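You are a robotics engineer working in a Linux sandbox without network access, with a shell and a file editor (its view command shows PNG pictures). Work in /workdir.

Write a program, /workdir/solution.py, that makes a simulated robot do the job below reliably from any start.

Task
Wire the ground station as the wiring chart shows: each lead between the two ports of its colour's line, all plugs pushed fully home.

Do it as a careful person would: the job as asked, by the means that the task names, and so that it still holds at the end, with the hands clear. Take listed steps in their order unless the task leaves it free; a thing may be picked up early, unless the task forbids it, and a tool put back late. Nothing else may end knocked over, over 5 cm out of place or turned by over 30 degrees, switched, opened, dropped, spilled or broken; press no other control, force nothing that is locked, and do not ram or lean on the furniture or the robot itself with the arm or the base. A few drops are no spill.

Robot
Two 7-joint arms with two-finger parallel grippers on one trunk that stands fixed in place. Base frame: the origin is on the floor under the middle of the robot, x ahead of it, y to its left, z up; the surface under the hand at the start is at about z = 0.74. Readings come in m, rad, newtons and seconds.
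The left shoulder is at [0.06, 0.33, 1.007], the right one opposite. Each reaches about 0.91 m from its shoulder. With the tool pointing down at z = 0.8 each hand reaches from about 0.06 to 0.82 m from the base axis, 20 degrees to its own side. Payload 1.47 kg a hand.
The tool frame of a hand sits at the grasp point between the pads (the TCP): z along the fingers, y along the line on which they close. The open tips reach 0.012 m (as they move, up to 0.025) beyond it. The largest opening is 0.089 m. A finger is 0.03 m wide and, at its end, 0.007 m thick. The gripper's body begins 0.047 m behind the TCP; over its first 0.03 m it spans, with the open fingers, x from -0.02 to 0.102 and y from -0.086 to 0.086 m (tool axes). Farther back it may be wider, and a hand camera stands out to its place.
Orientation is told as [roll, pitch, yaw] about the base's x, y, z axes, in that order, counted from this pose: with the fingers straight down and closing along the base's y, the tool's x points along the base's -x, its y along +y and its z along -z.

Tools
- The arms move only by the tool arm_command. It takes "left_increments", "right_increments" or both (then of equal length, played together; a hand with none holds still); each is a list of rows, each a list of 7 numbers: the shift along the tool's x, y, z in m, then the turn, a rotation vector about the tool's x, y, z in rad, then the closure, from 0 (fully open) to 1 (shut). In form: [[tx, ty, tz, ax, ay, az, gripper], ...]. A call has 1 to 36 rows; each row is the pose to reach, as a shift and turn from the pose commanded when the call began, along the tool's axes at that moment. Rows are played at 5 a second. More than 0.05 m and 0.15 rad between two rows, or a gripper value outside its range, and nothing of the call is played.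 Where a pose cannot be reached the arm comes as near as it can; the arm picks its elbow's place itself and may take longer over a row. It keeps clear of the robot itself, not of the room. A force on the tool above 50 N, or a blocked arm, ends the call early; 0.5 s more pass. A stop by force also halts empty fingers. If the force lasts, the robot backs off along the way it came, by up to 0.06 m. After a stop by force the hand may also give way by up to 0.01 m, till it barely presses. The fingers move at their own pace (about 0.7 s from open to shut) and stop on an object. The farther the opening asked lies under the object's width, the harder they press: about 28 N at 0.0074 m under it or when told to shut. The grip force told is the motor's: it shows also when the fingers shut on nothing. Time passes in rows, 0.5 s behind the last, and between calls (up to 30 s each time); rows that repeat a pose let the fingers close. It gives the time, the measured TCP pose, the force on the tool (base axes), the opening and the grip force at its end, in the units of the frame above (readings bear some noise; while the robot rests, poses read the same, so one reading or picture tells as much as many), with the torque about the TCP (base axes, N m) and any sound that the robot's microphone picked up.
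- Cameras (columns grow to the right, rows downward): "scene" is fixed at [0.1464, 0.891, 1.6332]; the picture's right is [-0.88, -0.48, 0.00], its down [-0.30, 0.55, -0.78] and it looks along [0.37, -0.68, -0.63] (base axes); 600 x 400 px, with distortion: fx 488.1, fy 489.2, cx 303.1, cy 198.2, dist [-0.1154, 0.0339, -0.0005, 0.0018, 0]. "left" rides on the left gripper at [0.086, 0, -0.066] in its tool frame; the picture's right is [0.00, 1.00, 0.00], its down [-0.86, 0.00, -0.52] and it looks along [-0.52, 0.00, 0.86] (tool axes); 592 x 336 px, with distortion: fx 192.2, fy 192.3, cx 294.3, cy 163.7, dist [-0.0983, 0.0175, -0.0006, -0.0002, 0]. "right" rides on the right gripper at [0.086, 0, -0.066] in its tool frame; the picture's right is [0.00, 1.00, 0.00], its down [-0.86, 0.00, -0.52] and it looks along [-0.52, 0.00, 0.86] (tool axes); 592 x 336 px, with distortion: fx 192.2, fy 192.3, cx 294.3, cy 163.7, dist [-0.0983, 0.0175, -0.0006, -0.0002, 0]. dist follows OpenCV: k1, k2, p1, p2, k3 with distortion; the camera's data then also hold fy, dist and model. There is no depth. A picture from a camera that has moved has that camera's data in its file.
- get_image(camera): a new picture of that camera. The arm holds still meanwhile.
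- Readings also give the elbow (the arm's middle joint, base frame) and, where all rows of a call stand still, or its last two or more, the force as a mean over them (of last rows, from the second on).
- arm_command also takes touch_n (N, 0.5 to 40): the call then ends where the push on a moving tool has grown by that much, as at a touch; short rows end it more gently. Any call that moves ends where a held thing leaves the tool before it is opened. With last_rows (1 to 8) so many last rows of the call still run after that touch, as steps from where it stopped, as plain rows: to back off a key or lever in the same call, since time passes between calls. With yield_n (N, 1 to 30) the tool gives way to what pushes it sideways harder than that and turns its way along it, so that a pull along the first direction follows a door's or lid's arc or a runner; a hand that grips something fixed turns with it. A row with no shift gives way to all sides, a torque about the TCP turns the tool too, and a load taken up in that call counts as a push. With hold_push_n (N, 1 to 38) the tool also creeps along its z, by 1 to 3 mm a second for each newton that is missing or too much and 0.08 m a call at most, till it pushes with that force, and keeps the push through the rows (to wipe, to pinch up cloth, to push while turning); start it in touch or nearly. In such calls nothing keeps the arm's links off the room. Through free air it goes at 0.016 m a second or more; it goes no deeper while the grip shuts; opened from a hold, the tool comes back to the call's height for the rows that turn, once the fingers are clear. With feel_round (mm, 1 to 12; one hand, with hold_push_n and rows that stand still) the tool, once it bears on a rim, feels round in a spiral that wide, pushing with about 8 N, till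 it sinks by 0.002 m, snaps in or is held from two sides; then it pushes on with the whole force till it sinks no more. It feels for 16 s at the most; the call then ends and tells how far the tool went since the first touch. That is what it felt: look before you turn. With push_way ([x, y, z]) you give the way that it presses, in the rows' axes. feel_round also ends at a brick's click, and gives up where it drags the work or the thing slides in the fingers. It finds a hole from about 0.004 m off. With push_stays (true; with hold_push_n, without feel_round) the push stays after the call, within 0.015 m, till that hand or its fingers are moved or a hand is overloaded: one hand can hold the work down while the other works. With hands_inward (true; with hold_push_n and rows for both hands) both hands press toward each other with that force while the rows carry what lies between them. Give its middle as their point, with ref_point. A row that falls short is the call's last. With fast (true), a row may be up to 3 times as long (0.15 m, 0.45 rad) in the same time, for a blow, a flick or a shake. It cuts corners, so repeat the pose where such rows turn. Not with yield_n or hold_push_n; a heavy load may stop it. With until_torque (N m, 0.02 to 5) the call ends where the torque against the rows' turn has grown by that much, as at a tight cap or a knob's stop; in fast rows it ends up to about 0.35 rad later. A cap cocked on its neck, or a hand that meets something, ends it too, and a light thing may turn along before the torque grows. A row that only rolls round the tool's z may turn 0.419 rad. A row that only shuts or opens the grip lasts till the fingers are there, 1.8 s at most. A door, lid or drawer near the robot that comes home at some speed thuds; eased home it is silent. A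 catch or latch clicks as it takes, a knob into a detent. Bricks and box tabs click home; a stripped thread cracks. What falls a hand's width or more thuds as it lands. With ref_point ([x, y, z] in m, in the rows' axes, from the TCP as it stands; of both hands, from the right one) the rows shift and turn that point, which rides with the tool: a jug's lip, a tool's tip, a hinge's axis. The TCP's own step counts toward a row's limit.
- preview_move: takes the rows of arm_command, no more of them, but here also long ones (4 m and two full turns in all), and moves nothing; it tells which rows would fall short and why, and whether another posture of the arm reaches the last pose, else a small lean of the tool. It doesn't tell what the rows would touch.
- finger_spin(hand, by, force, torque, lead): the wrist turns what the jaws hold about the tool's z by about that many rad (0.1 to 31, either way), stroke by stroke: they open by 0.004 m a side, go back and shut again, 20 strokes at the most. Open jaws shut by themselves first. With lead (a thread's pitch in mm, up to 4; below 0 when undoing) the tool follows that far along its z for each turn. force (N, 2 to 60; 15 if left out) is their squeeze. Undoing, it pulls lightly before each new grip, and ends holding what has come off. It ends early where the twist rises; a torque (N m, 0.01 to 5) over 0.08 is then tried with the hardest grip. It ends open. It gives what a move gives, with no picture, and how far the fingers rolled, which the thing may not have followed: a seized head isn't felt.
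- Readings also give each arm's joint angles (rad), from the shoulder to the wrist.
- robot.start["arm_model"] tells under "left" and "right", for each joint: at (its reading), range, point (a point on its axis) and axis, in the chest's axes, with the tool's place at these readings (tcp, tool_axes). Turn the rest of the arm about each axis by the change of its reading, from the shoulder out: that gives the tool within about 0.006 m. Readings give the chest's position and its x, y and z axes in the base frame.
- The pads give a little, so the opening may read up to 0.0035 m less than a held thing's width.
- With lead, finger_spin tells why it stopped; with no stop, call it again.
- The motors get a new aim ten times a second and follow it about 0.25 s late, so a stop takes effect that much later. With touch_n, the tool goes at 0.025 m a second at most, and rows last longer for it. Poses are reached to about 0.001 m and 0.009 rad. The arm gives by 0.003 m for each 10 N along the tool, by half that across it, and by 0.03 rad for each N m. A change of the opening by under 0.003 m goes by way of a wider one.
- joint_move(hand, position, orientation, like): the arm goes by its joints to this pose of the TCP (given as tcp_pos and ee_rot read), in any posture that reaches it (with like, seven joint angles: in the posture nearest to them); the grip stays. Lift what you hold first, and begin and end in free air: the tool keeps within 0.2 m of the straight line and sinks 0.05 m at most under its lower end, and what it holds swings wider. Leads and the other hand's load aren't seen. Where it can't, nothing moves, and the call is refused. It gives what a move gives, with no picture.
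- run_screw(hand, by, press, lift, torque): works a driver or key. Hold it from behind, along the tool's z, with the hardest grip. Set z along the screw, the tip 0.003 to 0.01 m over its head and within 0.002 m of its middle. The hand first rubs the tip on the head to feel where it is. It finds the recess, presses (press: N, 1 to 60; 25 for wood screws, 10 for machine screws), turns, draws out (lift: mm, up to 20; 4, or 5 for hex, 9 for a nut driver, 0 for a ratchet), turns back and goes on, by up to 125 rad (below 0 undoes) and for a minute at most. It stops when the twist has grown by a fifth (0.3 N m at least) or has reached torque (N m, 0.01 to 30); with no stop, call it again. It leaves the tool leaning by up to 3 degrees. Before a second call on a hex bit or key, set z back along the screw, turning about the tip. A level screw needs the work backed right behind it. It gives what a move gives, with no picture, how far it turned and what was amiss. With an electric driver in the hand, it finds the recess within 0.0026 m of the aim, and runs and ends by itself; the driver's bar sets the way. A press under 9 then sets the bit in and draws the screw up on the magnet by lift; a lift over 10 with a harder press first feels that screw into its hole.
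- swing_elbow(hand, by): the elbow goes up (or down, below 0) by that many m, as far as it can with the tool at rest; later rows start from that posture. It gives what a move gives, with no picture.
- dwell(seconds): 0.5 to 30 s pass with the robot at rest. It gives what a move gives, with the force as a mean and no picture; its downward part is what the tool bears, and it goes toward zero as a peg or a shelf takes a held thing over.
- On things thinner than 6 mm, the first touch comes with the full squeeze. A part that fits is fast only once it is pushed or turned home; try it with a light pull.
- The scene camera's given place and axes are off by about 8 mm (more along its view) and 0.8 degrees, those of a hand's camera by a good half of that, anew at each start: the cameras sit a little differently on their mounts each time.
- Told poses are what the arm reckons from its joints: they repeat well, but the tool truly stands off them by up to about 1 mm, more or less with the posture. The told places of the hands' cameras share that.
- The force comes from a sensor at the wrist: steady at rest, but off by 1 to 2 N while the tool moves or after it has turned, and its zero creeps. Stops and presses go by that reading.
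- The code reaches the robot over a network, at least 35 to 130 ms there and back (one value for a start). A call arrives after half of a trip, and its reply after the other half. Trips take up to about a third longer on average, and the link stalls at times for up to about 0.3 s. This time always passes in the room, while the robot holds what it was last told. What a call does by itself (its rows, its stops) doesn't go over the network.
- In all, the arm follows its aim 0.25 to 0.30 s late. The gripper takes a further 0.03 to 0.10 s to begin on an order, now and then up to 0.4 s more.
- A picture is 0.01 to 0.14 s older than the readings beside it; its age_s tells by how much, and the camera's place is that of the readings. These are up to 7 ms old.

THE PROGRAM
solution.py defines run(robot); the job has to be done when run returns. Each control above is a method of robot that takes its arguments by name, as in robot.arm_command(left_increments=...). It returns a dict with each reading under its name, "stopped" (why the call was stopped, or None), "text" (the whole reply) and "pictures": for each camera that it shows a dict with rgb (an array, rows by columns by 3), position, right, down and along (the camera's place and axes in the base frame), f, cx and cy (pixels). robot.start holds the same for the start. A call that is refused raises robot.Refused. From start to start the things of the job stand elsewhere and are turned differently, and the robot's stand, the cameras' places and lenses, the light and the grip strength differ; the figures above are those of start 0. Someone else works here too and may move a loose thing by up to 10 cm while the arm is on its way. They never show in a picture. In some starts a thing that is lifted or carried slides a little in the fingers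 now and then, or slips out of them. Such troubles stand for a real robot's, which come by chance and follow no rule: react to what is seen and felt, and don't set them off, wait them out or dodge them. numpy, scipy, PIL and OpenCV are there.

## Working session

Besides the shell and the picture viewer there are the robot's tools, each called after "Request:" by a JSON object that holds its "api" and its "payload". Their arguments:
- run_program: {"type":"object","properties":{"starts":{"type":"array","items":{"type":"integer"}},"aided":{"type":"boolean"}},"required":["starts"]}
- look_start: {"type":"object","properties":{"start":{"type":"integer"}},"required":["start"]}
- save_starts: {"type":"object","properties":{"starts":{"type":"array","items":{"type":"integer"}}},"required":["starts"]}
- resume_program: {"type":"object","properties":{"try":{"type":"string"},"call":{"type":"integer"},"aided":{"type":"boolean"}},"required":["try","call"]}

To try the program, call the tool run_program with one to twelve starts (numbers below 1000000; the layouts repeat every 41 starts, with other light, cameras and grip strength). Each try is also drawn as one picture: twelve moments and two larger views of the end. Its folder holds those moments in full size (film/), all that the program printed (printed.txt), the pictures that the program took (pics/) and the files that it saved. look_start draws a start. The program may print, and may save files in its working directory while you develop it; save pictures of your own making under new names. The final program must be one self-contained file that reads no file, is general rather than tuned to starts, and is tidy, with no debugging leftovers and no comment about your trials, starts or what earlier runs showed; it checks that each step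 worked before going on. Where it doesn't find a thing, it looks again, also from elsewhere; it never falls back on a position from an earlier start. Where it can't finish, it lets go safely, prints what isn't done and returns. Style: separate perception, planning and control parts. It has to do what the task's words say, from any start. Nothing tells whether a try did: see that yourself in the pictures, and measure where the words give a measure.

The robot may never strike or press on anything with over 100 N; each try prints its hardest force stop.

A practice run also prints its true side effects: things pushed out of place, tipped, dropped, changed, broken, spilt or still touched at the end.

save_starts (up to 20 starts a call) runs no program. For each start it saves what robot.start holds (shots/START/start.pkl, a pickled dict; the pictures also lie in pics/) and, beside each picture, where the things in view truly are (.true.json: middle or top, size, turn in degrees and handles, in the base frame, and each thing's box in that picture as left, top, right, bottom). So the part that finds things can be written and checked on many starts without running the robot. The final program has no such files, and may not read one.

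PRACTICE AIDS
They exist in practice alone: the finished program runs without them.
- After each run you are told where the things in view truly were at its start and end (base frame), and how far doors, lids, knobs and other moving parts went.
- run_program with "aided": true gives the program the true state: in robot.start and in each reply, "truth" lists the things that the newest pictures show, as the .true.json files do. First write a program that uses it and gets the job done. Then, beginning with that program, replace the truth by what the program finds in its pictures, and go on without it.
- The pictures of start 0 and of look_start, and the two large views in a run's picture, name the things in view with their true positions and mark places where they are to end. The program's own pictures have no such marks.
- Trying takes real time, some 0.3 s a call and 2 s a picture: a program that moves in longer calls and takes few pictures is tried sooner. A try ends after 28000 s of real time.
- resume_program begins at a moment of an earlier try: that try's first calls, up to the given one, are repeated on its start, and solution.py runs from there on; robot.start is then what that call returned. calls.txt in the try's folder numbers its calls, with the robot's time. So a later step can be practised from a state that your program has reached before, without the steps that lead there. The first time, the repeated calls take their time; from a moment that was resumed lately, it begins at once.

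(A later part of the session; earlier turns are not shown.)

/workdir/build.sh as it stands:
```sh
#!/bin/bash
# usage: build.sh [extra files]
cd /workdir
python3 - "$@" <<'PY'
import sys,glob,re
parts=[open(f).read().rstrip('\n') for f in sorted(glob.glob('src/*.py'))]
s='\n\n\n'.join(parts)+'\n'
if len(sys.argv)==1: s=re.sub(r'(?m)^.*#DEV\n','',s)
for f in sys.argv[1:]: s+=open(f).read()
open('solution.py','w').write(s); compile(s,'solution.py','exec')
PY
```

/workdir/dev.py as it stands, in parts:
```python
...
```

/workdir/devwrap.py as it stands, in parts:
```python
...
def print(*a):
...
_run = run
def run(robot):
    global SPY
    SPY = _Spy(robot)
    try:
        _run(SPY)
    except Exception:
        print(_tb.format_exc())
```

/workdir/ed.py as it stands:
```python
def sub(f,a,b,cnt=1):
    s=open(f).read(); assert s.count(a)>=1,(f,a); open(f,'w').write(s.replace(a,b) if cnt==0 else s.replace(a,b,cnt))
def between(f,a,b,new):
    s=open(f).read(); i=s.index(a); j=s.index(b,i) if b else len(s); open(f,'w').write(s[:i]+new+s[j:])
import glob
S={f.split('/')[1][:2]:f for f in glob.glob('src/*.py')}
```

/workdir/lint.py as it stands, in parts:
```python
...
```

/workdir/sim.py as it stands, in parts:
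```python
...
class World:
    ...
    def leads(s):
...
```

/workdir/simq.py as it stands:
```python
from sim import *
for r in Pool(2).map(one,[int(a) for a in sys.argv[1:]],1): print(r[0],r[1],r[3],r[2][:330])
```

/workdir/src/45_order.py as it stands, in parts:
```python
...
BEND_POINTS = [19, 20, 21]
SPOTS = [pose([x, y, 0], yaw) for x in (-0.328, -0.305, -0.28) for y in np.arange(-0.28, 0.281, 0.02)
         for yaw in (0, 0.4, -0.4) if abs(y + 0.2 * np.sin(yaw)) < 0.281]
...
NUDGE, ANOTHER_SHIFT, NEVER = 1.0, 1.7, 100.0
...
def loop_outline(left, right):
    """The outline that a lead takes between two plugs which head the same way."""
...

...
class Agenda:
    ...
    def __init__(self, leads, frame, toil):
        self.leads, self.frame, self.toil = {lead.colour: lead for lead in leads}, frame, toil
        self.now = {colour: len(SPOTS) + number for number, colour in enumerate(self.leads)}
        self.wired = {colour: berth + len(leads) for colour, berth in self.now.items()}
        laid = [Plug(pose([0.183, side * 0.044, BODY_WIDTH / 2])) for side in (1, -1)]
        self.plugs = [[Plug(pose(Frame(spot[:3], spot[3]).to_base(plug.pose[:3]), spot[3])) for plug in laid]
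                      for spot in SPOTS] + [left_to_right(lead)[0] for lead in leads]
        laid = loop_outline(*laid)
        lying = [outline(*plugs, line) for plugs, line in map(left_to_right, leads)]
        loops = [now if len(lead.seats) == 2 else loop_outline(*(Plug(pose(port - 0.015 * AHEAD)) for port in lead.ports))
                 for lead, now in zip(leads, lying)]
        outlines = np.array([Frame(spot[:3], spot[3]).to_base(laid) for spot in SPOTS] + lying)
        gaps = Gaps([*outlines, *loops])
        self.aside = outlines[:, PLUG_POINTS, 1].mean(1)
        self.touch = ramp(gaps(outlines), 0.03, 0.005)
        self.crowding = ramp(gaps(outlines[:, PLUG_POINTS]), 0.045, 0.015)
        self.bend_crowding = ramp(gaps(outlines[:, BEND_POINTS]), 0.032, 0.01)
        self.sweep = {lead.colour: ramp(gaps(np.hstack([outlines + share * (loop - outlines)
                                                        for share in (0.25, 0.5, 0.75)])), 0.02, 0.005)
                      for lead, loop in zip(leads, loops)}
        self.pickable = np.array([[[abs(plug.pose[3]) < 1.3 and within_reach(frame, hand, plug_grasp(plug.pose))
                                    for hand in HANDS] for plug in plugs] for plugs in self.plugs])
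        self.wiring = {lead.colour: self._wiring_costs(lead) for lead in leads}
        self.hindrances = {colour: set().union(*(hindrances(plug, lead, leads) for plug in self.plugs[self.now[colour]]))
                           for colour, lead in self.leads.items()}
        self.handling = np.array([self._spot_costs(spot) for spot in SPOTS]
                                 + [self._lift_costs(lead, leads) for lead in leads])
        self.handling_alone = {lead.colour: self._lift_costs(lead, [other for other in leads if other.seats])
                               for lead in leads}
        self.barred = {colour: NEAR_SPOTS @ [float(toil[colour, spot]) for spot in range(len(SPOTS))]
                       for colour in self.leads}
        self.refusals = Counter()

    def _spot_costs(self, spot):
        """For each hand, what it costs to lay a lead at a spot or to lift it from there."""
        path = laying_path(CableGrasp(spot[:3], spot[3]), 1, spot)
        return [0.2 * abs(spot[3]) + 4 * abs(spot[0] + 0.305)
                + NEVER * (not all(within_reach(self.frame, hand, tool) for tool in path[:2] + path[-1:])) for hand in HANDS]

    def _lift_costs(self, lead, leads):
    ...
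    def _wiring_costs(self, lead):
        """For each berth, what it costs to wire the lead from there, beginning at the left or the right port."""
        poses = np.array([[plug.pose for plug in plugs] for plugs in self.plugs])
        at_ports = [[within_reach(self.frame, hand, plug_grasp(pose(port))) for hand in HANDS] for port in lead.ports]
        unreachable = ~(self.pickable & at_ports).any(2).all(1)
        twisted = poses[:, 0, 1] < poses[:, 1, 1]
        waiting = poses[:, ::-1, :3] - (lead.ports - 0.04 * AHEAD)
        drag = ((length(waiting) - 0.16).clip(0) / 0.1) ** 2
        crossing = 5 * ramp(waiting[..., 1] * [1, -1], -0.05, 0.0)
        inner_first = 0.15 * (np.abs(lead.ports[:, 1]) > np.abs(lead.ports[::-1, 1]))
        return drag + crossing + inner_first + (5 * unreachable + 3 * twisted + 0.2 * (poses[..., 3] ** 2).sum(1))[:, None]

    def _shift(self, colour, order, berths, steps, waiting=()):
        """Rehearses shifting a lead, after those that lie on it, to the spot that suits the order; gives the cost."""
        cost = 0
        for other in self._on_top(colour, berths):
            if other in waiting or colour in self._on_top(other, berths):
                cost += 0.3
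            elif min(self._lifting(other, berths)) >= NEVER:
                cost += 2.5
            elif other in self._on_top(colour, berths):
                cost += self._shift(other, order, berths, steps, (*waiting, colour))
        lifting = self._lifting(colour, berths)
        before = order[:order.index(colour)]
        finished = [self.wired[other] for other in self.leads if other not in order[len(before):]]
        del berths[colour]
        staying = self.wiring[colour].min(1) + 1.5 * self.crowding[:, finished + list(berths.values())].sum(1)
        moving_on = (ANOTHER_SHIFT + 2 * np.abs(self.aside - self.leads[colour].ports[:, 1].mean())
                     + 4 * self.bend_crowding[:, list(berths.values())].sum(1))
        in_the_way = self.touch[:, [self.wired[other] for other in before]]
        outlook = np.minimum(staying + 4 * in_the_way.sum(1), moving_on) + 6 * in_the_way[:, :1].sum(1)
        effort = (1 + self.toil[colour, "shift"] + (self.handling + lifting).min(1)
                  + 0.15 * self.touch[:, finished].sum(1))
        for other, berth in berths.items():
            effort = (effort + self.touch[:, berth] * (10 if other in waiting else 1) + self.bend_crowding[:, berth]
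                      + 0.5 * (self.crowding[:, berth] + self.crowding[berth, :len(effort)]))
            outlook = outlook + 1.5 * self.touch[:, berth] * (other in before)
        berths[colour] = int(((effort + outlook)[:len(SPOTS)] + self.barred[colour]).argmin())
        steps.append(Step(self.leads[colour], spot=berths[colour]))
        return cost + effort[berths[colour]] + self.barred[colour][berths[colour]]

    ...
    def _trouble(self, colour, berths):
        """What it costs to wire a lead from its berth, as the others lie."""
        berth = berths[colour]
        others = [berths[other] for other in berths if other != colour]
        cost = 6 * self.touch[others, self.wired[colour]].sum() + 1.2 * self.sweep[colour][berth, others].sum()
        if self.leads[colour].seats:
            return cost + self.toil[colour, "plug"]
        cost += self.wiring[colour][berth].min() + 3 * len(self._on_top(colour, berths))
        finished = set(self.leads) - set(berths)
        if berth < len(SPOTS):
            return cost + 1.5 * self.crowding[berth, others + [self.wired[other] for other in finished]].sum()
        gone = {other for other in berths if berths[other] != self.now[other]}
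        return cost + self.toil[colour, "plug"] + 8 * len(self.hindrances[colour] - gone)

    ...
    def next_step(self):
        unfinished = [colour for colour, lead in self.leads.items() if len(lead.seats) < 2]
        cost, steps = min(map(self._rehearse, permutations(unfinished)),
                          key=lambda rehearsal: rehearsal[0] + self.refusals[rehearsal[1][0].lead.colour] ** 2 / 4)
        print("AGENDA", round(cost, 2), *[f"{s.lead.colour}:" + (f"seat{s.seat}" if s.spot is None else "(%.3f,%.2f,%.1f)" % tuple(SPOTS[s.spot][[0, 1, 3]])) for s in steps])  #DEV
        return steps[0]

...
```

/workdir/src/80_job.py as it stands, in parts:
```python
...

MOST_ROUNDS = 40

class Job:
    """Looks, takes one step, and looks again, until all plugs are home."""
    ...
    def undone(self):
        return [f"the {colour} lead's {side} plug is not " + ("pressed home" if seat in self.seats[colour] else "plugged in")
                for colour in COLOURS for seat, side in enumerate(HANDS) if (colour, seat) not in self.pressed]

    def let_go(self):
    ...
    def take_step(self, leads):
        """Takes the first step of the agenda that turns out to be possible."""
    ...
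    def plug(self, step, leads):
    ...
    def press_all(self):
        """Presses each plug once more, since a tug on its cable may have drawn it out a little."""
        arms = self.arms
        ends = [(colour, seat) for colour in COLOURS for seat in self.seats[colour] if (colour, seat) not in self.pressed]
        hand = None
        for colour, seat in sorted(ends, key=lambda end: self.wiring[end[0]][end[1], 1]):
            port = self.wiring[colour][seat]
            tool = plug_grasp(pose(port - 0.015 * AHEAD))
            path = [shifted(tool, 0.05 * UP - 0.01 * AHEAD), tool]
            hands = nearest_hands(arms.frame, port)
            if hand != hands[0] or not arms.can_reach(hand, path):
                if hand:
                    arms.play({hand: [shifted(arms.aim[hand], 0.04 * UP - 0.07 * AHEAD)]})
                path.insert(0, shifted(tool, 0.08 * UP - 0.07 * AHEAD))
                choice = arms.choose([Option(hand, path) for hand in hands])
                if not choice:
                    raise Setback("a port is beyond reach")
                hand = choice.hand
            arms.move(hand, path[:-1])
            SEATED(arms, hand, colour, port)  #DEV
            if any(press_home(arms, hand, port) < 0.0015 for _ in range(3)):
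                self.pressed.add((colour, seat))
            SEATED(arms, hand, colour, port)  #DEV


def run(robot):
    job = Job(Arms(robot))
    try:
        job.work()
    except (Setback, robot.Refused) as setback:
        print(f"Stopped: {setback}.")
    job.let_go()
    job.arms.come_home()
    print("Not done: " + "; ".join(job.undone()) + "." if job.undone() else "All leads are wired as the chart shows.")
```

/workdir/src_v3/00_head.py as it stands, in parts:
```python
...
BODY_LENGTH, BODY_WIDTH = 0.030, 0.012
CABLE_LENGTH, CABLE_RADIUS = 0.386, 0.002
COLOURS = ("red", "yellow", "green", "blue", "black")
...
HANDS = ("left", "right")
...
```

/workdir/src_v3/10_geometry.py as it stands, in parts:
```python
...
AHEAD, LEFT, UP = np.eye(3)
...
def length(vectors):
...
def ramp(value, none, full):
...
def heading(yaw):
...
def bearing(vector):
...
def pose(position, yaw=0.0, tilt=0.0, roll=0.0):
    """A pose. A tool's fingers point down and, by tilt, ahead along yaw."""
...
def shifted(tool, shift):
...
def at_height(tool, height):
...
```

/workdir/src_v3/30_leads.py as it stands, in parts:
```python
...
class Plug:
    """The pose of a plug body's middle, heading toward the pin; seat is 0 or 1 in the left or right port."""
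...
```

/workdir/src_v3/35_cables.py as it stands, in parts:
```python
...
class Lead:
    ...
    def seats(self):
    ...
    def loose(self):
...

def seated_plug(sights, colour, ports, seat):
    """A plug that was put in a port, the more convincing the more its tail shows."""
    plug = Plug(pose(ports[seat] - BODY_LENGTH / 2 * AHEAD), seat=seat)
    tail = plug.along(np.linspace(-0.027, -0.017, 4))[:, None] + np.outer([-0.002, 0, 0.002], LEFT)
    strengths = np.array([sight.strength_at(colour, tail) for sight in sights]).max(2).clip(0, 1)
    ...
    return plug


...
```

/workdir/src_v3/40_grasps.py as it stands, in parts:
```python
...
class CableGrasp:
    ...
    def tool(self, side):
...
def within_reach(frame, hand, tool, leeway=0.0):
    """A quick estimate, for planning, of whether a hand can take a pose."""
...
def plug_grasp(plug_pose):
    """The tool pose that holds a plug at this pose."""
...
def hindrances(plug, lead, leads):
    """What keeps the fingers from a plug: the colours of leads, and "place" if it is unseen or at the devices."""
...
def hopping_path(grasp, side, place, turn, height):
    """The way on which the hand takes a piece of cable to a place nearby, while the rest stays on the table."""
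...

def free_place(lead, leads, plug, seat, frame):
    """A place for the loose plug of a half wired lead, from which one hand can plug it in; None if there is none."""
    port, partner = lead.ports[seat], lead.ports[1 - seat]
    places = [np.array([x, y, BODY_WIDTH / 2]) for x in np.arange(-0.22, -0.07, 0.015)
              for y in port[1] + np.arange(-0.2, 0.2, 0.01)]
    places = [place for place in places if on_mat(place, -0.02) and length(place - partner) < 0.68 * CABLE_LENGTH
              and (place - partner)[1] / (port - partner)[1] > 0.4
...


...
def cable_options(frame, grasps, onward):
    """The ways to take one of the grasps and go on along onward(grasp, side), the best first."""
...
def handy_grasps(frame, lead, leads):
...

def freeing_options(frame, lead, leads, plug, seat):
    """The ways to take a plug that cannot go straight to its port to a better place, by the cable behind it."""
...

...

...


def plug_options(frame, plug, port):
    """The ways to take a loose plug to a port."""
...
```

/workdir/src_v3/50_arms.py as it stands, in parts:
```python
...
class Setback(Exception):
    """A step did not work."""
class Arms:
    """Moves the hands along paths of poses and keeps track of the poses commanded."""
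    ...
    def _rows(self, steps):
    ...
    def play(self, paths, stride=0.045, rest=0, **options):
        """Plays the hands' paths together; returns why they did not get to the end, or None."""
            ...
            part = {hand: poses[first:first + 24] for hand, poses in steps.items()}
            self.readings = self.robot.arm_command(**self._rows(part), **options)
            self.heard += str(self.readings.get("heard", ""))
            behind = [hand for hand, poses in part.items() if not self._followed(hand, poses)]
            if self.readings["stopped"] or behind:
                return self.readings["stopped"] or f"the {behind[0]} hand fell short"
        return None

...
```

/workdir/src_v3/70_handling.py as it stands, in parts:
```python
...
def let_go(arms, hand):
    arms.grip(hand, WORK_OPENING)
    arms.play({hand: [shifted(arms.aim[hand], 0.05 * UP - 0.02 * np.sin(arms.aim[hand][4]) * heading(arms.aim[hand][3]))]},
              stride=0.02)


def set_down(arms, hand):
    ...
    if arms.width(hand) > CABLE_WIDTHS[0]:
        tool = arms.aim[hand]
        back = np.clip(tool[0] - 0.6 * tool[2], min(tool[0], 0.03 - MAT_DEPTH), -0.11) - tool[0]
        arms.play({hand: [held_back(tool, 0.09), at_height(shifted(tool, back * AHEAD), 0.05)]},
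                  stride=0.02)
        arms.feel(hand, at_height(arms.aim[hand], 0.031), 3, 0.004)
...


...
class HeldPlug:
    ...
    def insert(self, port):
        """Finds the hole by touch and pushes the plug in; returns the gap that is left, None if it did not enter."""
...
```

```bash
cd /workdir && cat > /tmp/e3.py <<'EOF'
import sys; sys.path.insert(0,'/workdir')
from ed import *
sub(S['45'],'''        loops = [now if len(lead.seats) == 2 else loop_outline(*(Plug(pose(port - 0.015 * AHEAD)) for port in lead.ports))
''','''        loops = [now if len(lead.seats) == 2 else loop_outline(*(Plug(seated_pose(port)) for port in lead.ports))
''')
sub(S['45'],'''        self.hindrances = {colour: set().union(*(hindrances(plug, lead, leads) for plug in self.plugs[self.now[colour]]))
                           for colour, lead in self.leads.items()}
''','''        self.hindrances = {lead.colour: hindrances(left, lead, leads) | hindrances(right, lead, leads)
                           for lead, (left, right) in zip(leads, self.plugs[len(SPOTS):])}
''')
sub(S['45'],'''        return [0.2 * abs(spot[3]) + 4 * abs(spot[0] + 0.305)
                + NEVER * (not all(within_reach(self.frame, hand, tool) for tool in path[:2] + path[-1:])) for hand in HANDS]
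''','''        reached = np.array([[within_reach(self.frame, hand, tool) for tool in path[:2] + path[-1:]] for hand in HANDS])
        return 0.2 * abs(spot[3]) + 4 * abs(spot[0] - SPOT_DEPTHS[1]) + NEVER * ~reached.all(1)
''')
sub(S['45'],'''SPOTS = [pose([x, y, 0], yaw) for x in (-0.328, -0.305, -0.28) for y''','''SPOT_DEPTHS = (-0.328, -0.305, -0.28)
SPOTS = [pose([x, y, 0], yaw) for x in SPOT_DEPTHS for y''')
sub(S['45'],'''        return drag + crossing + inner_first + (5 * unreachable + 3 * twisted + 0.2 * (poses[..., 3] ** 2).sum(1))[:, None]
''','''        askew = 0.2 * (poses[..., 3] ** 2).sum(1)
        return drag + crossing + inner_first + (5 * unreachable + 3 * twisted + askew)[:, None]
''')
sub(S['45'],'''        cost, steps = min(map(self._rehearse, permutations(unfinished)),
                          key=lambda rehearsal: rehearsal[0] + self.refusals[rehearsal[1][0].lead.colour] ** 2 / 4)
        print("AGENDA", round(cost, 2),''','''        _, steps = min(map(self._rehearse, permutations(unfinished)),
                       key=lambda rehearsal: rehearsal[0] + self.refusals[rehearsal[1][0].lead.colour] ** 2 / 4)
        print("AGENDA", round(_, 2),''')
sub(S['35'],'''def seated_plug(sights''','''def seated_pose(port):
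    return pose(port - BODY_LENGTH / 2 * AHEAD)


def seated_plug(sights''')
sub(S['35'],'Plug(pose(ports[seat] - BODY_LENGTH / 2 * AHEAD), seat=seat)','Plug(seated_pose(ports[seat]), seat=seat)')
sub(S['70'],'''    arms.play({hand: [shifted(arms.aim[hand], 0.05 * UP - 0.02 * np.sin(arms.aim[hand][4]) * heading(arms.aim[hand][3]))]},
              stride=0.02)
''','''    tool = arms.aim[hand]
    arms.play({hand: [shifted(tool, 0.05 * UP - 0.02 * np.sin(tool[4]) * heading(tool[3]))]}, stride=0.02)
''')
sub(S['70'],'''at_height(shifted(tool, back * AHEAD), 0.05)]},
                  stride=0.02)''','''at_height(shifted(tool, back * AHEAD), 0.05)]}, stride=0.02)''')
sub(S['80'],'''        return [f"the {colour} lead's {side} plug is not " + ("pressed home" if seat in self.seats[colour] else "plugged in")
''','''        return [f"the {colour} lead's {side} plug is not "
                + ("pressed home" if seat in self.seats[colour] else "plugged in")
''')
sub(S['80'],'''        ends = [(colour, seat) for colour in COLOURS for seat in self.seats[colour] if (colour, seat) not in self.pressed]
''','''        ends = {(colour, seat) for colour in COLOURS for seat in self.seats[colour]} - self.pressed
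''')
sub(S['80'],'plug_grasp(pose(port - 0.015 * AHEAD))','plug_grasp(seated_pose(port))')
sub(S['80'],'MOST_ROUNDS = 40','MOST_ROUNDS = 50')
sub(S['50'],'''            self.readings = self.robot.arm_command(**self._rows(part), **options)
''','''            try:
                self.readings = self.robot.arm_command(**self._rows(part), **options)
            except self.robot.Refused as refusal:
                raise Setback(f"a move was refused ({refusal})") from refusal
''')
between(S['80'],'def run(robot):',None,'''def run(robot):
    job = Job(Arms(robot))
    for stage in (job.work, job.let_go, job.arms.come_home):
        try:
            stage()
        except Setback as setback:
            print(f"Stopped: {setback}.")
    print("Not done: " + "; ".join(job.undone()) + "." if job.undone() else "All leads are wired as the chart shows.")
''')
EOF
python3 /tmp/e3.py && ./build.sh && python3 lint.py | tail -4; cat devwrap.py | head -60; cat /tmp/sim400.txt
```

```text
undefined set()
unused {'run'}
unused methods []
long []


import time as _time, pickle as _pickle, json as _json, traceback as _tb
_log = open('log.txt', 'w')
_truth = open('truth.jsonl', 'w')
np.set_printoptions(precision=4, suppress=True, linewidth=200)
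def print(*a):
    _log.write(' '.join(str(x) for x in a) + '\n'); _log.flush()
class _Spy:
    def __init__(s, robot):
        s._r = robot; s.start = robot.start; s.Refused = robot.Refused; s.n = 0; s.truth = robot.start.get('truth'); s.t0 = _time.time()
    def __getattr__(s, name):
        f = getattr(s._r, name)
        def call(**kw):
            s.n += 1
            r = f(**kw)
            if r.get('truth'): s.truth = r['truth']
            rec = {k: v for k, v in r.items() if k not in ('pictures', 'text')}
            _truth.write(_json.dumps({'n': s.n, 'call': name, 'kw': {k: v for k, v in kw.items() if 'incre' not in k}, **rec}, default=str) + '\n'); _truth.flush()
            if name == 'get_image':
                p = dict(r['pictures'][kw['camera']]); rgb = p.pop('rgb')
                print(f'  #{s.n} image {kw["camera"]} {p["position"]}')
            elif name == 'preview_move':
                print(f'  #{s.n} preview {list(kw)[0][:5]} {r["text"][:200]}')
            else:
                hs = [h for h in HANDS if h + '_increments' in kw or kw.get('hand') == h]
                print(f'  #{s.n} {name[:3]} t={r["time"]} real={_time.time()-s.t0:.0f}', *[f'{h[0]} {r[h+"_tcp_pos"]} {r[h+"_ee_rot"]} F{r[h+"_force"]} w{r[h+"_width"]} e{r[h+"_elbow"][2]:.2f}'.replace(', ', ',') for h in hs], {k: v for k, v in kw.items() if 'incre' not in k} or '', r.get('heard') or '', (r['stopped'] or '')[:110], ' '.join(l[:150] for l in r['text'].split('\n') if 'short' in l))
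            return r
        return call
def _true(arms, colour=None):
    out = []
    for t in SPY.truth or []:
        if 'plug' in t['name'] and 'yaw' in t and colour in (None, t['name'].split()[0]):
            c = t['name'].split()[0]; a = [wrapped(np.radians(t['yaw'] + 90) - arms.frame.yaw), np.radians(t.get('tilt', 0) - 90), 0]
            out.append((c, pose(arms.frame.from_base(t['centre']) - attitude(a)[:, 0] * PIN_LENGTH[c] / 2, *a)))
    return out
def _nearest(arms, colour, p):
    T = [q for _, q in _true(arms, colour)]
    return min(T, key=lambda q: length(q[:3] - p)) if T else None
def _f(v): return '[' + ' '.join('%.1f' % x for x in v) + ']'
def SNAP(hand): SPY.get_image(camera='scene')
def INHAND(held, tag, port=None):
    arms = held.arms; v = arms.look(held.hand); t = v.tool; p = t[:3] + tool_axes(t) @ held.offset; q = _nearest(arms, held.colour, p); ring = ''
    if port is not None:
        px = ring_near(v, port)
        if px is not None: r = v.rays(px); ring = 'ring' + _f((v.position + r * (port[0] - v.position[0]) / r[0] - port)[1:] * 1000)
    print('INHAND', held.colour, held.hand, tag, q is not None and _f((q[:3] - p) @ attitude([t[3], 0, 0]) * 1000) + _f(np.degrees([q[3] - t[3], q[4] - t[4] + held.tilt])), ring)
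    print('held', [SPY.n, held.colour, tag, held.offset.tolist(), float(held.tilt)])
def SEATED(arms, hand, colour, port):
    arms.look(hand); q = _nearest(arms, colour, port)
    print('SEATED', SPY.n, colour, round(port[1], 3), q is not None and _f((q[:3] - port + 0.015 * AHEAD) * 1000) + _f(np.degrees(q[3:5])))
def SEEN(job, number, leads):
    print('ROUND', number, SPY.n, *[f'{l.colour}{l.seats}{len(l.loose)}/{run_along(l.line)[-1]:.2f}' + ''.join('<' + c[:3] for c in l.beneath) for l in leads])
    _pickle.dump((job.arms.frame.origin, job.arms.frame.yaw, (SPY.n, dict(job.toil), {c: set(s) for c, s in job.seats.items()}), [(l.colour, l.ports, [(p.pose, p.likeness, p.seat) for p in l.plugs], l.line, l.beneath) for l in leads]), open(f'leads{number}.pkl', 'wb'))
_run = run
def run(robot):
    global SPY
    SPY = _Spy(robot)
    try:
        _run(SPY)
```

```bash
cd /workdir && python3 - <<'EOF'
from ed import *
sub(S['80'],'''        except Setback as setback:
            print(f"Stopped''','''        except (Setback, robot.Refused) as setback:
            print(f"Stopped''')
EOF
./build.sh; for i in $(seq 56); do [ -s /tmp/sim400.txt ] && break; sleep 10; done; cat /tmp/sim400.txt
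```

```text
(no output)
```

```bash
for i in $(seq 56); do [ -s /tmp/sim400.txt ] && break; sleep 10; done; cat /tmp/sim400.txt
```

```text
401 26 [0.585 0.01 ] bla>(-0.33,0.26,0.0) red0 red1 bla>(-0.33,-0.10,0.4) gre>(-0.30,0.28,0.0) yel>(-0.28,0.08,0.0) blu>(-0.33,0.12,0.0) gre>(-0.30,-0.26,0.4) gre0 ! ! greFREE ! ! greFREE gre1 bla0 blaFREE bla1 blu>(-0.33,0.18,0.4) yel>(-0.33,0.04,-0.4) ! blu0 blu1 yel1 yel0
407 26 [ 0.535 -0.04 ] yel>(-0.33,-0.10,0.4) bla>(-0.28,-0.18,0.0) red0 red1 gre>(-0.30,0.28,0.0) yel1 yel0 blu>(-0.30,0.16,0.0) bla1 bla0 gre>(-0.30,-0.16,0.0) blu>(-0.33,0.18,0.4) blu0 blu1 gre>(-0.28,-0.16,-0.4) gre>(-0.28,-0.24,0.0) gre>(-0.30,-0.20,0.0) gre>(-0.33,-0.14,0.0) gre>(-0.33,-0.18,0.0) gre>(-0.30,-0.22,0.4) gre>(-0.30,-0.08,-0.4) gre>(-0.28,-0.18,0.0) gre>(-0.30,-0.12,-0.4) gre>(-0.28,-0.16,-0.4) gre0 gre1
408 25 [0.585 0.01 ] ! red>(-0.33,0.18,0.0) bla>(-0.33,0.04,-0.4) red>(-0.33,0.18,-0.4) gre>(-0.30,0.28,0.0) red1 red0 yel~ yel>(-0.28,0.16,0.0) ! bla>(-0.33,-0.12,0.4) yel0 yel1 blu>(-0.30,0.14,0.0) gre>(-0.30,-0.26,0.4) gre0 gre1 bla0 ! blaFREE blaFREE bla1 blu>(-0.33,0.18,0.4) blu0 blu1
414 31 [0.635 0.01 ] bla>(-0.30,-0.26,0.0) gre>(-0.30,0.28,0.0) ! red>(-0.30,0.10,0.0) red1 red0 yel>(-0.30,-0.02,0.0) yel1 yel0 blu>(-0.30,0.14,0.0) bla1 bla0 gre>(-0.33,-0.14,0.0) blu>(-0.33,0.18,0.4) blu0 blu1 gre>(-0.28,-0.16,-0.4) gre>(-0.28,-0.24,0.0) gre>(-0.30,-0.20,0.0) gre>(-0.30,-0.16,0.0) gre>(-0.30,-0.24,0.0) gre>(-0.33,-0.18,0.0) gre>(-0.28,-0.18,0.0) gre>(-0.33,-0.22,0.0) gre>(-0.30,-0.22,0.4) gre>(-0.30,-0.12,-0.4) gre>(-
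444 39 [0.635 0.06 ] bla>(-0.28,-0.18,0.0) gre>(-0.30,0.28,0.0) red>(-0.30,0.10,0.0) red1 red0 yel1 yel0 blu>(-0.33,0.06,0.0) bla1 bla0 ! gre>(-0.30,-0.16,0.0) blu1 bluHIND bluHIND bluHIND bluHIND bluHIND bluHIND ! bluHIND bluHIND bluHIND bluHIND bluHIND bluHIND bluHIND bluHIND bluHIND bluHIND bluHIND bluHIND bluHIND bluHIND bluHIND bluHIND bluHIND bluHIND bluHIND bluHIND
450 32 [0.535 0.01 ] bla>(-0.30,-0.26,0.0) red0 red1 yel~ yel>(-0.30,-0.06,0.0) yel1 yel0 bla>(-0.33,-0.12,0.4) ! blu>(-0.30,0.14,0.0) bla0 bla1 gre>(-0.30,-0.20,0.0) blu>(-0.33,0.18,0.4) blu0 blu1 gre>(-0.28,-0.16,-0.4) gre>(-0.28,-0.24,0.0) gre>(-0.30,-0.16,0.0) gre>(-0.30,-0.24,0.0) gre>(-0.33,-0.14,0.0) gre>(-0.33,-0.18,0.0) gre>(-0.28,-0.18,0.0) gre>(-0.33,-0.22,0.0) gre>(-0.30,-0.22,0.4) gre>(-0.30,-0.12,-0.4) gre>(-0.30,-0.28,0.4)
457 27 [0.535 0.01 ] gre>(-0.28,0.28,0.0) bla>(-0.30,-0.26,0.0) red0 red1 gre>(-0.30,0.20,0.4) ! yel~ yel>(-0.30,-0.06,0.0) yel1 yel0 blu>(-0.30,0.10,0.0) bla1 bla0 gre>(-0.30,-0.20,0.0) blu>(-0.33,0.18,0.4) blu0 blu1 ! gre>(-0.28,-0.16,-0.4) gre>(-0.28,-0.24,0.0) gre>(-0.30,-0.16,0.0) gre>(-0.30,-0.24,0.0) gre>(-0.33,-0.14,0.0) gre>(-0.33,-0.18,0.0) gre>(-0.28,-0.18,0.0) gre0 gre1
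521 27 [0.535 0.06 ] ! red~ red>(-0.30,0.18,0.4) bla~ yel>(-0.30,-0.06,0.0) bla>(-0.33,-0.18,0.4) gre>(-0.33,-0.28,0.0) red1 red0 bla>(-0.30,0.20,0.4) bla>(-0.33,0.16,0.4) ! yel1 yel0 gre>(-0.33,-0.14,0.0) blu>(-0.30,0.00,0.0) gre0 gre1 blu>(-0.30,0.06,0.0) bla>(-0.28,-0.22,0.0) bla>(-0.30,-0.22,0.0) bla1 bla0 blu>(-0.33,0.16,0.4) blu0 bluFREE blu1
547 27 [ 0.535 -0.09 ] blu>(-0.28,0.26,0.0) bla>(-0.28,-0.26,0.0) bla>(-0.33,0.04,0.0) bla>(-0.28,-0.28,0.4) red>(-0.30,-0.02,0.4) yel>(-0.33,0.28,0.0) bla1 bla0 gre~ gre>(-0.28,-0.14,0.0) red0 redFREE red1 gre>(-0.28,-0.16,-0.4) yel>(-0.33,0.06,-0.4) blu>(-0.30,0.26,0.0) blu0 blu1 yel1 yelFREE yel0 gre>(-0.28,-0.24,0.0) gre>(-0.30,-0.18,0.0) gre~ gre>(-0.28,-0.18,0.0) gre0 gre1
550 33 [0.635 0.01 ] red>(-0.30,0.14,0.4) yel>(-0.30,-0.06,0.0) bla>(-0.33,-0.26,0.0) red>(-0.30,0.10,0.0) red1 red0 ! gre>(-0.30,0.28,0.0) yel1 yel0 bla>(-0.33,-0.14,0.4) blu>(-0.30,0.10,0.0) bla0 bla1 gre>(-0.33,-0.14,0.0) blu>(-0.33,0.18,0.4) blu0 blu1 gre>(-0.28,-0.16,-0.4) gre>(-0.28,-0.24,0.0) gre>(-0.30,-0.20,0.0) gre>(-0.30,-0.16,0.0) gre>(-0.30,-0.24,0.0) gre>(-0.33,-0.18,0.0) gre>(-0.28,-0.18,0.0) gre>(-0.33,-0.22,0.0) gre>(-0.
570 26 [0.535 0.06 ] bla>(-0.28,-0.28,0.4) red0 red1 ! yel>(-0.30,-0.06,-0.0) ! yel1 yel0 bla>(-0.33,-0.02,-0.4) ! ! blu~ blu>(-0.30,0.08,0.0) bla0 bla1 blu>(-0.33,0.08,0.0) blu>(-0.30,0.00,0.4) blu>(-0.28,0.08,0.0) blu>(-0.30,0.14,-0.4) gre~ gre>(-0.28,-0.16,-0.4) gre0 gre1 blu>(-0.33,0.16,0.4) blu0 blu1
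593 30 [0.635 0.01 ] bla>(-0.33,0.24,0.0) yel>(-0.30,0.12,0.0) red>(-0.33,-0.12,0.4) yel0 yel1 red0 red1 bla>(-0.33,-0.16,0.4) blu>(-0.30,0.10,0.0) bla0 bla1 gre>(-0.33,-0.14,0.0) blu>(-0.33,0.18,0.4) blu0 blu1 gre>(-0.28,-0.16,-0.4) gre>(-0.28,-0.24,0.0) gre>(-0.30,-0.20,0.0) gre>(-0.30,-0.16,0.0) gre>(-0.30,-0.24,0.0) gre>(-0.33,-0.18,0.0) gre>(-0.28,-0.18,0.0) gre>(-0.33,-0.22,0.0) gre>(-0.30,-0.22,0.4) gre>(-0.30,-0.12,-0.4) gre>(-0.
599 32 [0.635 0.01 ] red>(-0.33,0.16,0.0) blu>(-0.30,-0.22,0.0) bla>(-0.33,-0.26,0.0) red>(-0.33,0.06,0.0) gre>(-0.30,0.28,0.0) red0 red1 yel1 yel0 bla>(-0.33,-0.12,0.4) blu>(-0.30,0.10,0.0) bla0 bla1 gre>(-0.33,-0.14,0.0) blu>(-0.33,0.18,0.4) blu0 blu1 gre>(-0.28,-0.16,-0.4) gre>(-0.28,-0.24,0.0) gre>(-0.30,-0.20,0.0) gre>(-0.30,-0.16,0.0) gre>(-0.30,-0.24,0.0) gre>(-0.33,-0.18,0.0) gre>(-0.28,-0.18,0.0) gre>(-0.33,-0.22,0.0) gre>(-0.30
19.62 [(13, 1), (15, 4), (16, 14), (17, 29), (18, 36), (19, 36), (20, 21), (21, 23), (22, 14), (23, 6), (24, 3), (25, 1), (26, 3), (27, 3), (30, 1), (31, 1), (32, 2), (33, 1), (39, 1)] {'FAR': [411, 452, 467, 508, 530, 564], 'CROSS': [411, 440, 467, 530, 585], 'UNDER': [424, 427, 524, 559, 584], 'OVER': [], 'HIND': [444], 'STUCK': [], 'FREE': [400, 401, 405, 406, 408, 409, 410, 411, 416, 417, 418, 420, 426, 428, 430, 431, 437, 438, 440, 460, 461, 467, 470, 474, 480, 485, 486, 487, 493, 494, 495, 497, 499, 502, 503, 504, 505, 506, 509, 513, 520, 521, 529, 530, 535, 539, 542, 545, 547, 548, 565, 567, 568, 569, 573, 575, 577, 590, 594]}
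```

```bash
cd /workdir && cat simv.py; python3 simv.py 414:17 414:18 444:13 570:18; for d in runs/018_start*; do echo $d $(grep -E "^(SHIFT|FREE|INHAND .* gripped)" $d/log.txt | awk '{ if ($1=="INHAND") printf "%s+ ", substr($2,1,3); else printf "%s%s ", substr($2,1,3), ($1=="FREE"?"~":">") }'); done
```

```text
"""simv.py seed:round ... -> v/a.png"""
from sim import *
ims=[]
for a in sys.argv[1:]:
    seed,K=map(int,a.split(':')); w=World(seed); job=Job(w); job.wiring=WIRING
    with contextlib.redirect_stdout(io.StringIO()):
        for k in range(K):
            try: job.take_step(w.leads()); job.setbacks=0
            except Setback: job.setbacks+=1
    L=w.leads(); T=Top(res=0.0013); A=Agenda(L,w.frame,job.toil)
    for l in L:
        T.line(l.line,PAL[l.colour],2); [T.plug(p.pose,PAL[l.colour]) for p in l.plugs]
        if len(l.seats)<2: [cv2.circle(T.im,T.px(g.point),2,(255,255,255),-1) for g in cable_grasps(l,L)]
    T.text(a,col=(0,0,255)); ims.append(T.im)
    print(a,*[f'{l.colour[:3]}{A.handling[A.now[l.colour]].round(1)}<{l.beneath or ""}!{A.hindrances[l.colour] or ""}' for l in L if len(l.seats)<2]); A.next_step()
if len(ims)%2: ims.append(ims[0]*0)
cv2.imwrite('v/a.png',np.vstack([np.hstack(ims[i:i+2]) for i in range(0,len(ims),2)]))
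414:17 gre[100.   0.]<!{'black'}
AGENDA 2.87 green:(-0.280,-0.24,0.0) green:seat0
414:18 gre[100.   0.]<!{'black'}
AGENDA 3.11 green:(-0.305,-0.20,0.0) green:seat0
444:13 gre[0. 0.]<!{'black'} blu[100. 100.]<!{'place', 'yellow'}
AGENDA 2.66 blue:seat0 green:(-0.280,-0.16,-0.4) green:seat0
570:18 gre[  0.2 100. ]<! blu[0. 0.]<!{'yellow'}
AGENDA 6.67 green:(-0.280,-0.16,-0.4) green:seat0 blue:(-0.328,0.16,0.4) blue:seat0
runs/018_start125 bla> red+ red+ gre> yel~ yel> yel+ yel+ bla> blu> gre> gre+ gre+ bla+ bla+ blu> blu+ blu+
runs/018_start41 bla> red> red+ red+ gre> yel+ yel+ blu> bla+ bla+ gre> blu> blu+ blu+ gre+ gre+
runs/018_start42 bla> gre> gre> red+ red+ yel> yel+ yel+ blu> gre> gre+ gre+ bla> blu> blu+ blu+ bla+ bla+
runs/018_start45 bla> red+ red+ gre> yel> blu> gre~ gre> gre+ gre+ bla> blu> blu+ blu+ yel+ yel+ bla+ bla+
runs/018_start46 gre> blu> bla> blu+ blu+ red+ red+ yel> yel+ yel+ bla> gre+ gre+ bla+ bla+
runs/018_start47 yel> gre> bla> gre+ gre+ red+ red+ yel+ yel+ blu> bla> blu> blu+ blu+ bla+ bla+
runs/018_start50 gre> red> bla> red+ red+ bla> yel~ blu> yel> gre> gre+ gre+ bla+ bla+ yel> blu> blu+ blu+ yel+ yel+
runs/018_start51 bla> red+ red+ bla> yel> bla> bla+ bla+ gre> blu> gre+ gre~ gre+ yel> yel+ yel+ blu+ blu+
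runs/018_start52 bla> red+ red+ blu~ blu> yel> yel+ yel+ gre> blu> gre+ gre+ bla> blu> blu+ blu+ bla> bla+ bla~ bla+
runs/018_start56 bla> red+ red+ yel> yel+ yel+ bla> blu> gre> blu> gre> gre+ gre+ bla+ bla+ blu+ blu~ blu~ blu+
runs/018_start94 bla> red> red> red+ red+ yel> yel+ yel+ bla> blu> blu> blu> bla+ bla+ gre> blu> blu+ blu+ gre> gre+ gre+
runs/018_start96 bla> gre> red+ red+ yel~ yel> blu> bla+ bla+ gre> gre+ gre+ blu> yel+ yel+ blu+ blu+
```

View /workdir/v/a.png

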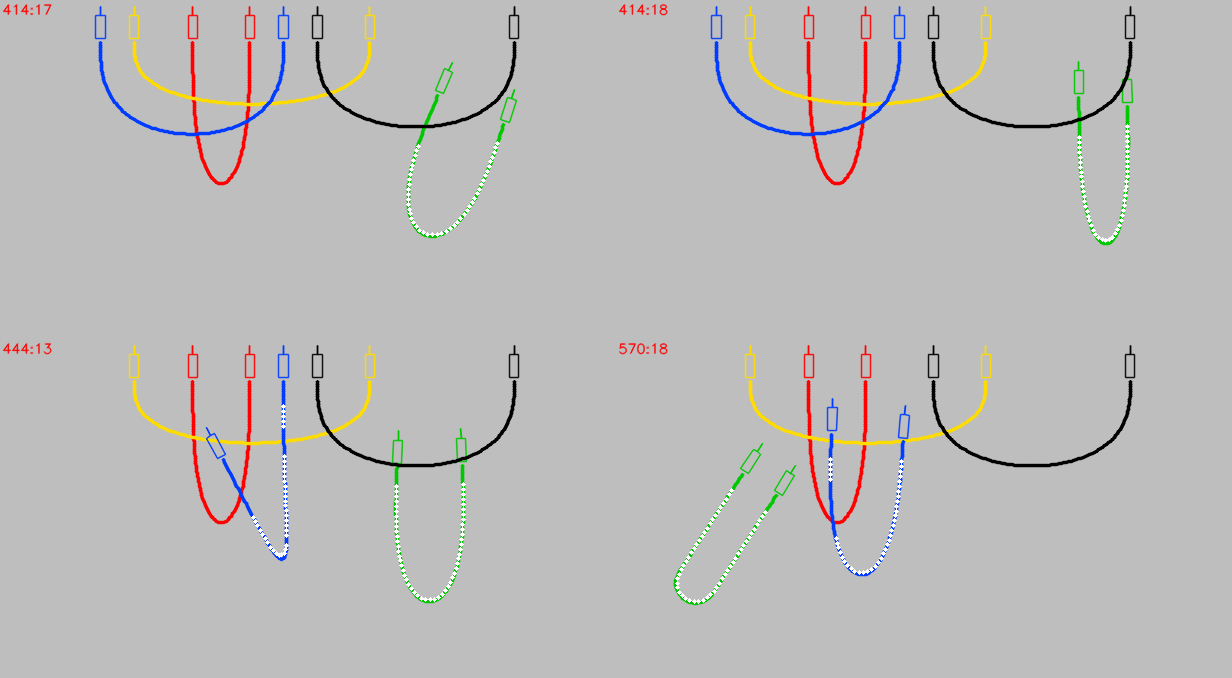

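```bash
cd /workdir && cat > /tmp/d444.py <<'EOF'
import sys; sys.path.insert(0,'/workdir')
from sim import *
w=World(444); job=Job(w); job.wiring=WIRING
with contextlib.redirect_stdout(io.StringIO()):
    for k in range(13):
        try: job.take_step(w.leads()); job.setbacks=0
        except Setback: job.setbacks+=1
L=w.leads(); l=L[3]; p=l.loose[0]
print(p.pose, free_place(l,L,p,0,w.frame), [round(g.run,3) for g in handy_grasps(w.frame,l,L)])
for o in freeing_options(w.frame,l,L,p,0): print(o.hand,[within_reach(w.frame,o.hand,t,0.005) for t in o.path],o.path[1],o.path[-1])
EOF
python3 /tmp/d444.py
```

```text
[-0.1187  0.1197  0.006   0.4774  0.      0.    ] [-0.145  0.22   0.006] [0.0, -0.006, -0.013, -0.019, 0.006, -0.026, 0.019, -0.032, 0.032, 0.026, -0.039, 0.039, -0.045, 0.045, 0.051, -0.051, -0.058, -0.064, 0.058, -0.071, 0.064, -0.077, 0.071, -0.084, 0.084, 0.077, 0.09, -0.09, 0.097, 0.103, -0.097, 0.109, -0.142, -0.135, -0.148, -0.154, -0.161]
```

```bash
cd /workdir && cat > /tmp/e4.py <<'EOF'
import sys; sys.path.insert(0,'/workdir')
from ed import *
sub(S['40'],'''def free_place(lead, leads, plug, seat, frame):
    """A place for the loose plug of a half wired lead, from which one hand can plug it in; None if there is none."""
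''','''def free_place(frame, lead, leads, plug, seat, span):
    """A place for a second plug, within span of the first, from which one hand can plug it in; or None."""
''')
sub(S['40'],'length(place - partner) < 0.68 * CABLE_LENGTH','length(place - partner) < span')
between(S['40'],'def freeing_options(','def plug_options(','''def towing_options(frame, lead, leads, plug, place):
    """The ways to take the loose plug of a half wired lead to a place, by the cable behind it."""

    def onward(grasp, side):
        rest, yaw = CABLE_LENGTH / 2 - grasp.run + 0.02, bearing(plug.pose[:3] - grasp.point)
        turn = np.clip(-yaw, -0.9, 0.9) * ramp(rest, 0.12, 0.07)
        return hopping_path(grasp, side, place - rest * heading(yaw + turn), turn, min(0.02 + rest, 0.09))

    grasps = [grasp for grasp in handy_grasps(frame, lead, leads) if grasp.run > 0 and all(
        length(tool[:3] - lead.plugs[0].tail) < 0.9 * (CABLE_LENGTH / 2 + grasp.run) for tool in onward(grasp, 1))]
    return cable_options(frame, sorted(grasps, key=lambda grasp: -grasp.run), onward)


def freeing_options(frame, lead, leads, plug, seat):
    """The ways to take a second plug that cannot go straight to its port to a better place."""
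    for share in (0.68, 0.58, 0.48):
        place = free_place(frame, lead, leads, plug, seat, share * CABLE_LENGTH)
        options = [] if place is None else towing_options(frame, lead, leads, plug, place)
        if options:
            return options
    return []


''')
sub(S['45'],'''        self.bend_crowding =''','''        self.hemming = 1.5 * self.crowding + 2 * self.crowding ** 4
        self.bend_crowding =''')
sub(S['45'],'''        staying = self.wiring[colour].min(1) + 1.5 * self.crowding[:, finished + list(berths.values())].sum(1)
''','''        staying = (self.wiring[colour].min(1) + self.hemming[:, finished].sum(1)
                   + 1.5 * self.crowding[:, list(berths.values())].sum(1))
''')
sub(S['45'],'''        finished = set(self.leads) - set(berths)
        if berth < len(SPOTS):
            return cost + 1.5 * self.crowding[berth, others + [self.wired[other] for other in finished]].sum()
''','''        if berth < len(SPOTS):
            finished = [self.wired[other] for other in self.leads if other not in berths]
            return cost + 1.5 * self.crowding[berth, others].sum() + self.hemming[berth, finished].sum()
''')
EOF
python3 /tmp/e4.py && python3 simq.py 444 414 407 450 550 593 599 570; rm -f /tmp/sim400.txt; (nohup python3 sim.py 200 400 > /tmp/sim400.txt 2>&1 &) ; sleep 480
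```

```text
444 30 [0.635 0.06 ] bla>(-0.28,-0.18,0.0) gre>(-0.30,0.28,0.0) red>(-0.30,0.10,0.0) red1 red0 yel1 yel0 blu>(-0.33,0.06,0.0) bla1 bla0 ! gre>(-0.30,-0.16,0.0) blu1 bluFREE blu0 gre>(-0.28,-0.16,-0.4) gre>(-0.30,-0.20,0.0) gre>(-0.30,-0.10,-0.4) gre>(-0.30,-0.24,0.4) gre>(-0.33,-0.18,0.0) gre>(-0.28,-0.18,0.0) gre>(-0.30,-0.24,0.0) gre>(-0.30,-0.28,
414 22 [0.635 0.01 ] bla>(-0.30,-0.28,0.0) gre>(-0.30,0.28,0.0) ! red>(-0.30,0.10,0.0) red1 red0 yel>(-0.30,-0.02,0.0) yel1 yel0 blu>(-0.30,0.14,0.0) gre>(-0.33,-0.14,0.0) bla>(-0.30,0.00,0.0) ! gre0 gre1 bla>(-0.28,-0.22,0.0) bla1 bla0 blu>(-0.33,0.18,0.4) blu0 ! blu1
407 33 [ 0.535 -0.04 ] yel>(-0.33,-0.10,0.4) bla>(-0.28,-0.18,0.0) red0 red1 gre>(-0.30,0.28,0.0) yel1 yel0 blu>(-0.30,0.16,0.0) bla1 bla0 gre>(-0.30,-0.16,0.0) blu>(-0.33,0.18,0.4) blu0 blu1 gre>(-0.28,-0.16,-0.4) gre>(-0.30,-0.20,0.0) gre>(-0.30,-0.10,-0.4) gre>(-0.30,-0.24,0.4) gre>(-0.33,-0.16,0.0) gre>(-0.28,-0.18,0.0) gre>(-0.30,-0.12,0.0) gre>(
450 39 [0.535 0.01 ] bla>(-0.30,-0.26,0.0) red0 red1 yel~ yel>(-0.30,-0.06,0.0) yel1 yel0 bla>(-0.33,-0.12,0.4) ! blu>(-0.30,0.14,0.0) bla0 bla1 gre>(-0.30,-0.18,0.0) blu>(-0.33,0.18,0.4) blu0 blu1 gre>(-0.28,-0.16,-0.4) gre>(-0.30,-0.14,0.0) gre>(-0.30,-0.10,-0.4) gre>(-0.30,-0.24,0.4) gre>(-0.33,-0.18,0.0) gre>(-0.30,-0.22,0.0) gre>(-0.28,-0.18,0.
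550 36 [0.635 0.01 ] red>(-0.30,0.14,0.4) yel>(-0.30,-0.06,0.0) bla>(-0.33,-0.26,0.0) red>(-0.30,0.10,0.0) red1 red0 ! gre>(-0.30,0.28,0.0) yel1 yel0 bla>(-0.33,-0.14,0.4) blu>(-0.30,0.10,0.0) bla0 bla1 gre>(-0.33,-0.14,0.0) blu>(-0.33,0.18,0.4) blu0 blu1 gre>(-0.28,-0.16,-0.4) gre>(-0.30,-0.18,0.0) gre>(-0.30,-0.14,0.0) gre>(-0.30,-0.10,-0.4) gre>(
593 37 [0.635 0.01 ] bla>(-0.33,0.24,0.0) yel>(-0.30,0.12,0.0) red>(-0.33,-0.12,0.4) yel0 yel1 red0 red1 bla>(-0.33,-0.16,0.4) blu>(-0.30,0.10,0.0) bla0 bla1 gre>(-0.33,-0.14,0.0) blu>(-0.33,0.18,0.4) blu0 blu1 gre>(-0.28,-0.16,-0.4) gre>(-0.30,-0.18,0.0) gre>(-0.30,-0.14,0.0) gre>(-0.30,-0.10,-0.4) gre>(-0.30,-0.24,0.4) gre>(-0.30,-0.22,0.0) gre>(-
599 31 [0.635 0.01 ] red>(-0.33,0.16,0.0) blu>(-0.30,-0.22,0.0) bla>(-0.33,-0.26,0.0) red>(-0.33,0.06,0.0) gre>(-0.30,0.28,0.0) red0 red1 yel1 yel0 bla>(-0.33,-0.12,0.4) blu>(-0.30,0.10,0.0) bla0 bla1 gre>(-0.33,-0.14,0.0) blu>(-0.33,0.18,0.4) blu0 blu1 gre>(-0.28,-0.16,-0.4) gre>(-0.30,-0.18,0.0) gre>(-0.30,-0.14,0.0) gre>(-0.30,-0.10,-0.4) gre>(-0
570 23 [0.535 0.06 ] bla>(-0.28,-0.28,0.4) red0 red1 ! yel>(-0.30,-0.06,-0.0) ! yel1 yel0 bla>(-0.30,-0.04,0.0) ! ! gre~ gre>(-0.33,-0.08,0.0) blu>(-0.33,0.16,0.4) blu0 bluFREE blu1 gre~ gre>(-0.30,-0.20,0.0) gre0 gre1 bla0 bla1
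```

```bash
for i in $(seq 57); do [ -s /tmp/sim400.txt ] && break; sleep 10; done
```

```text
(no output)
```

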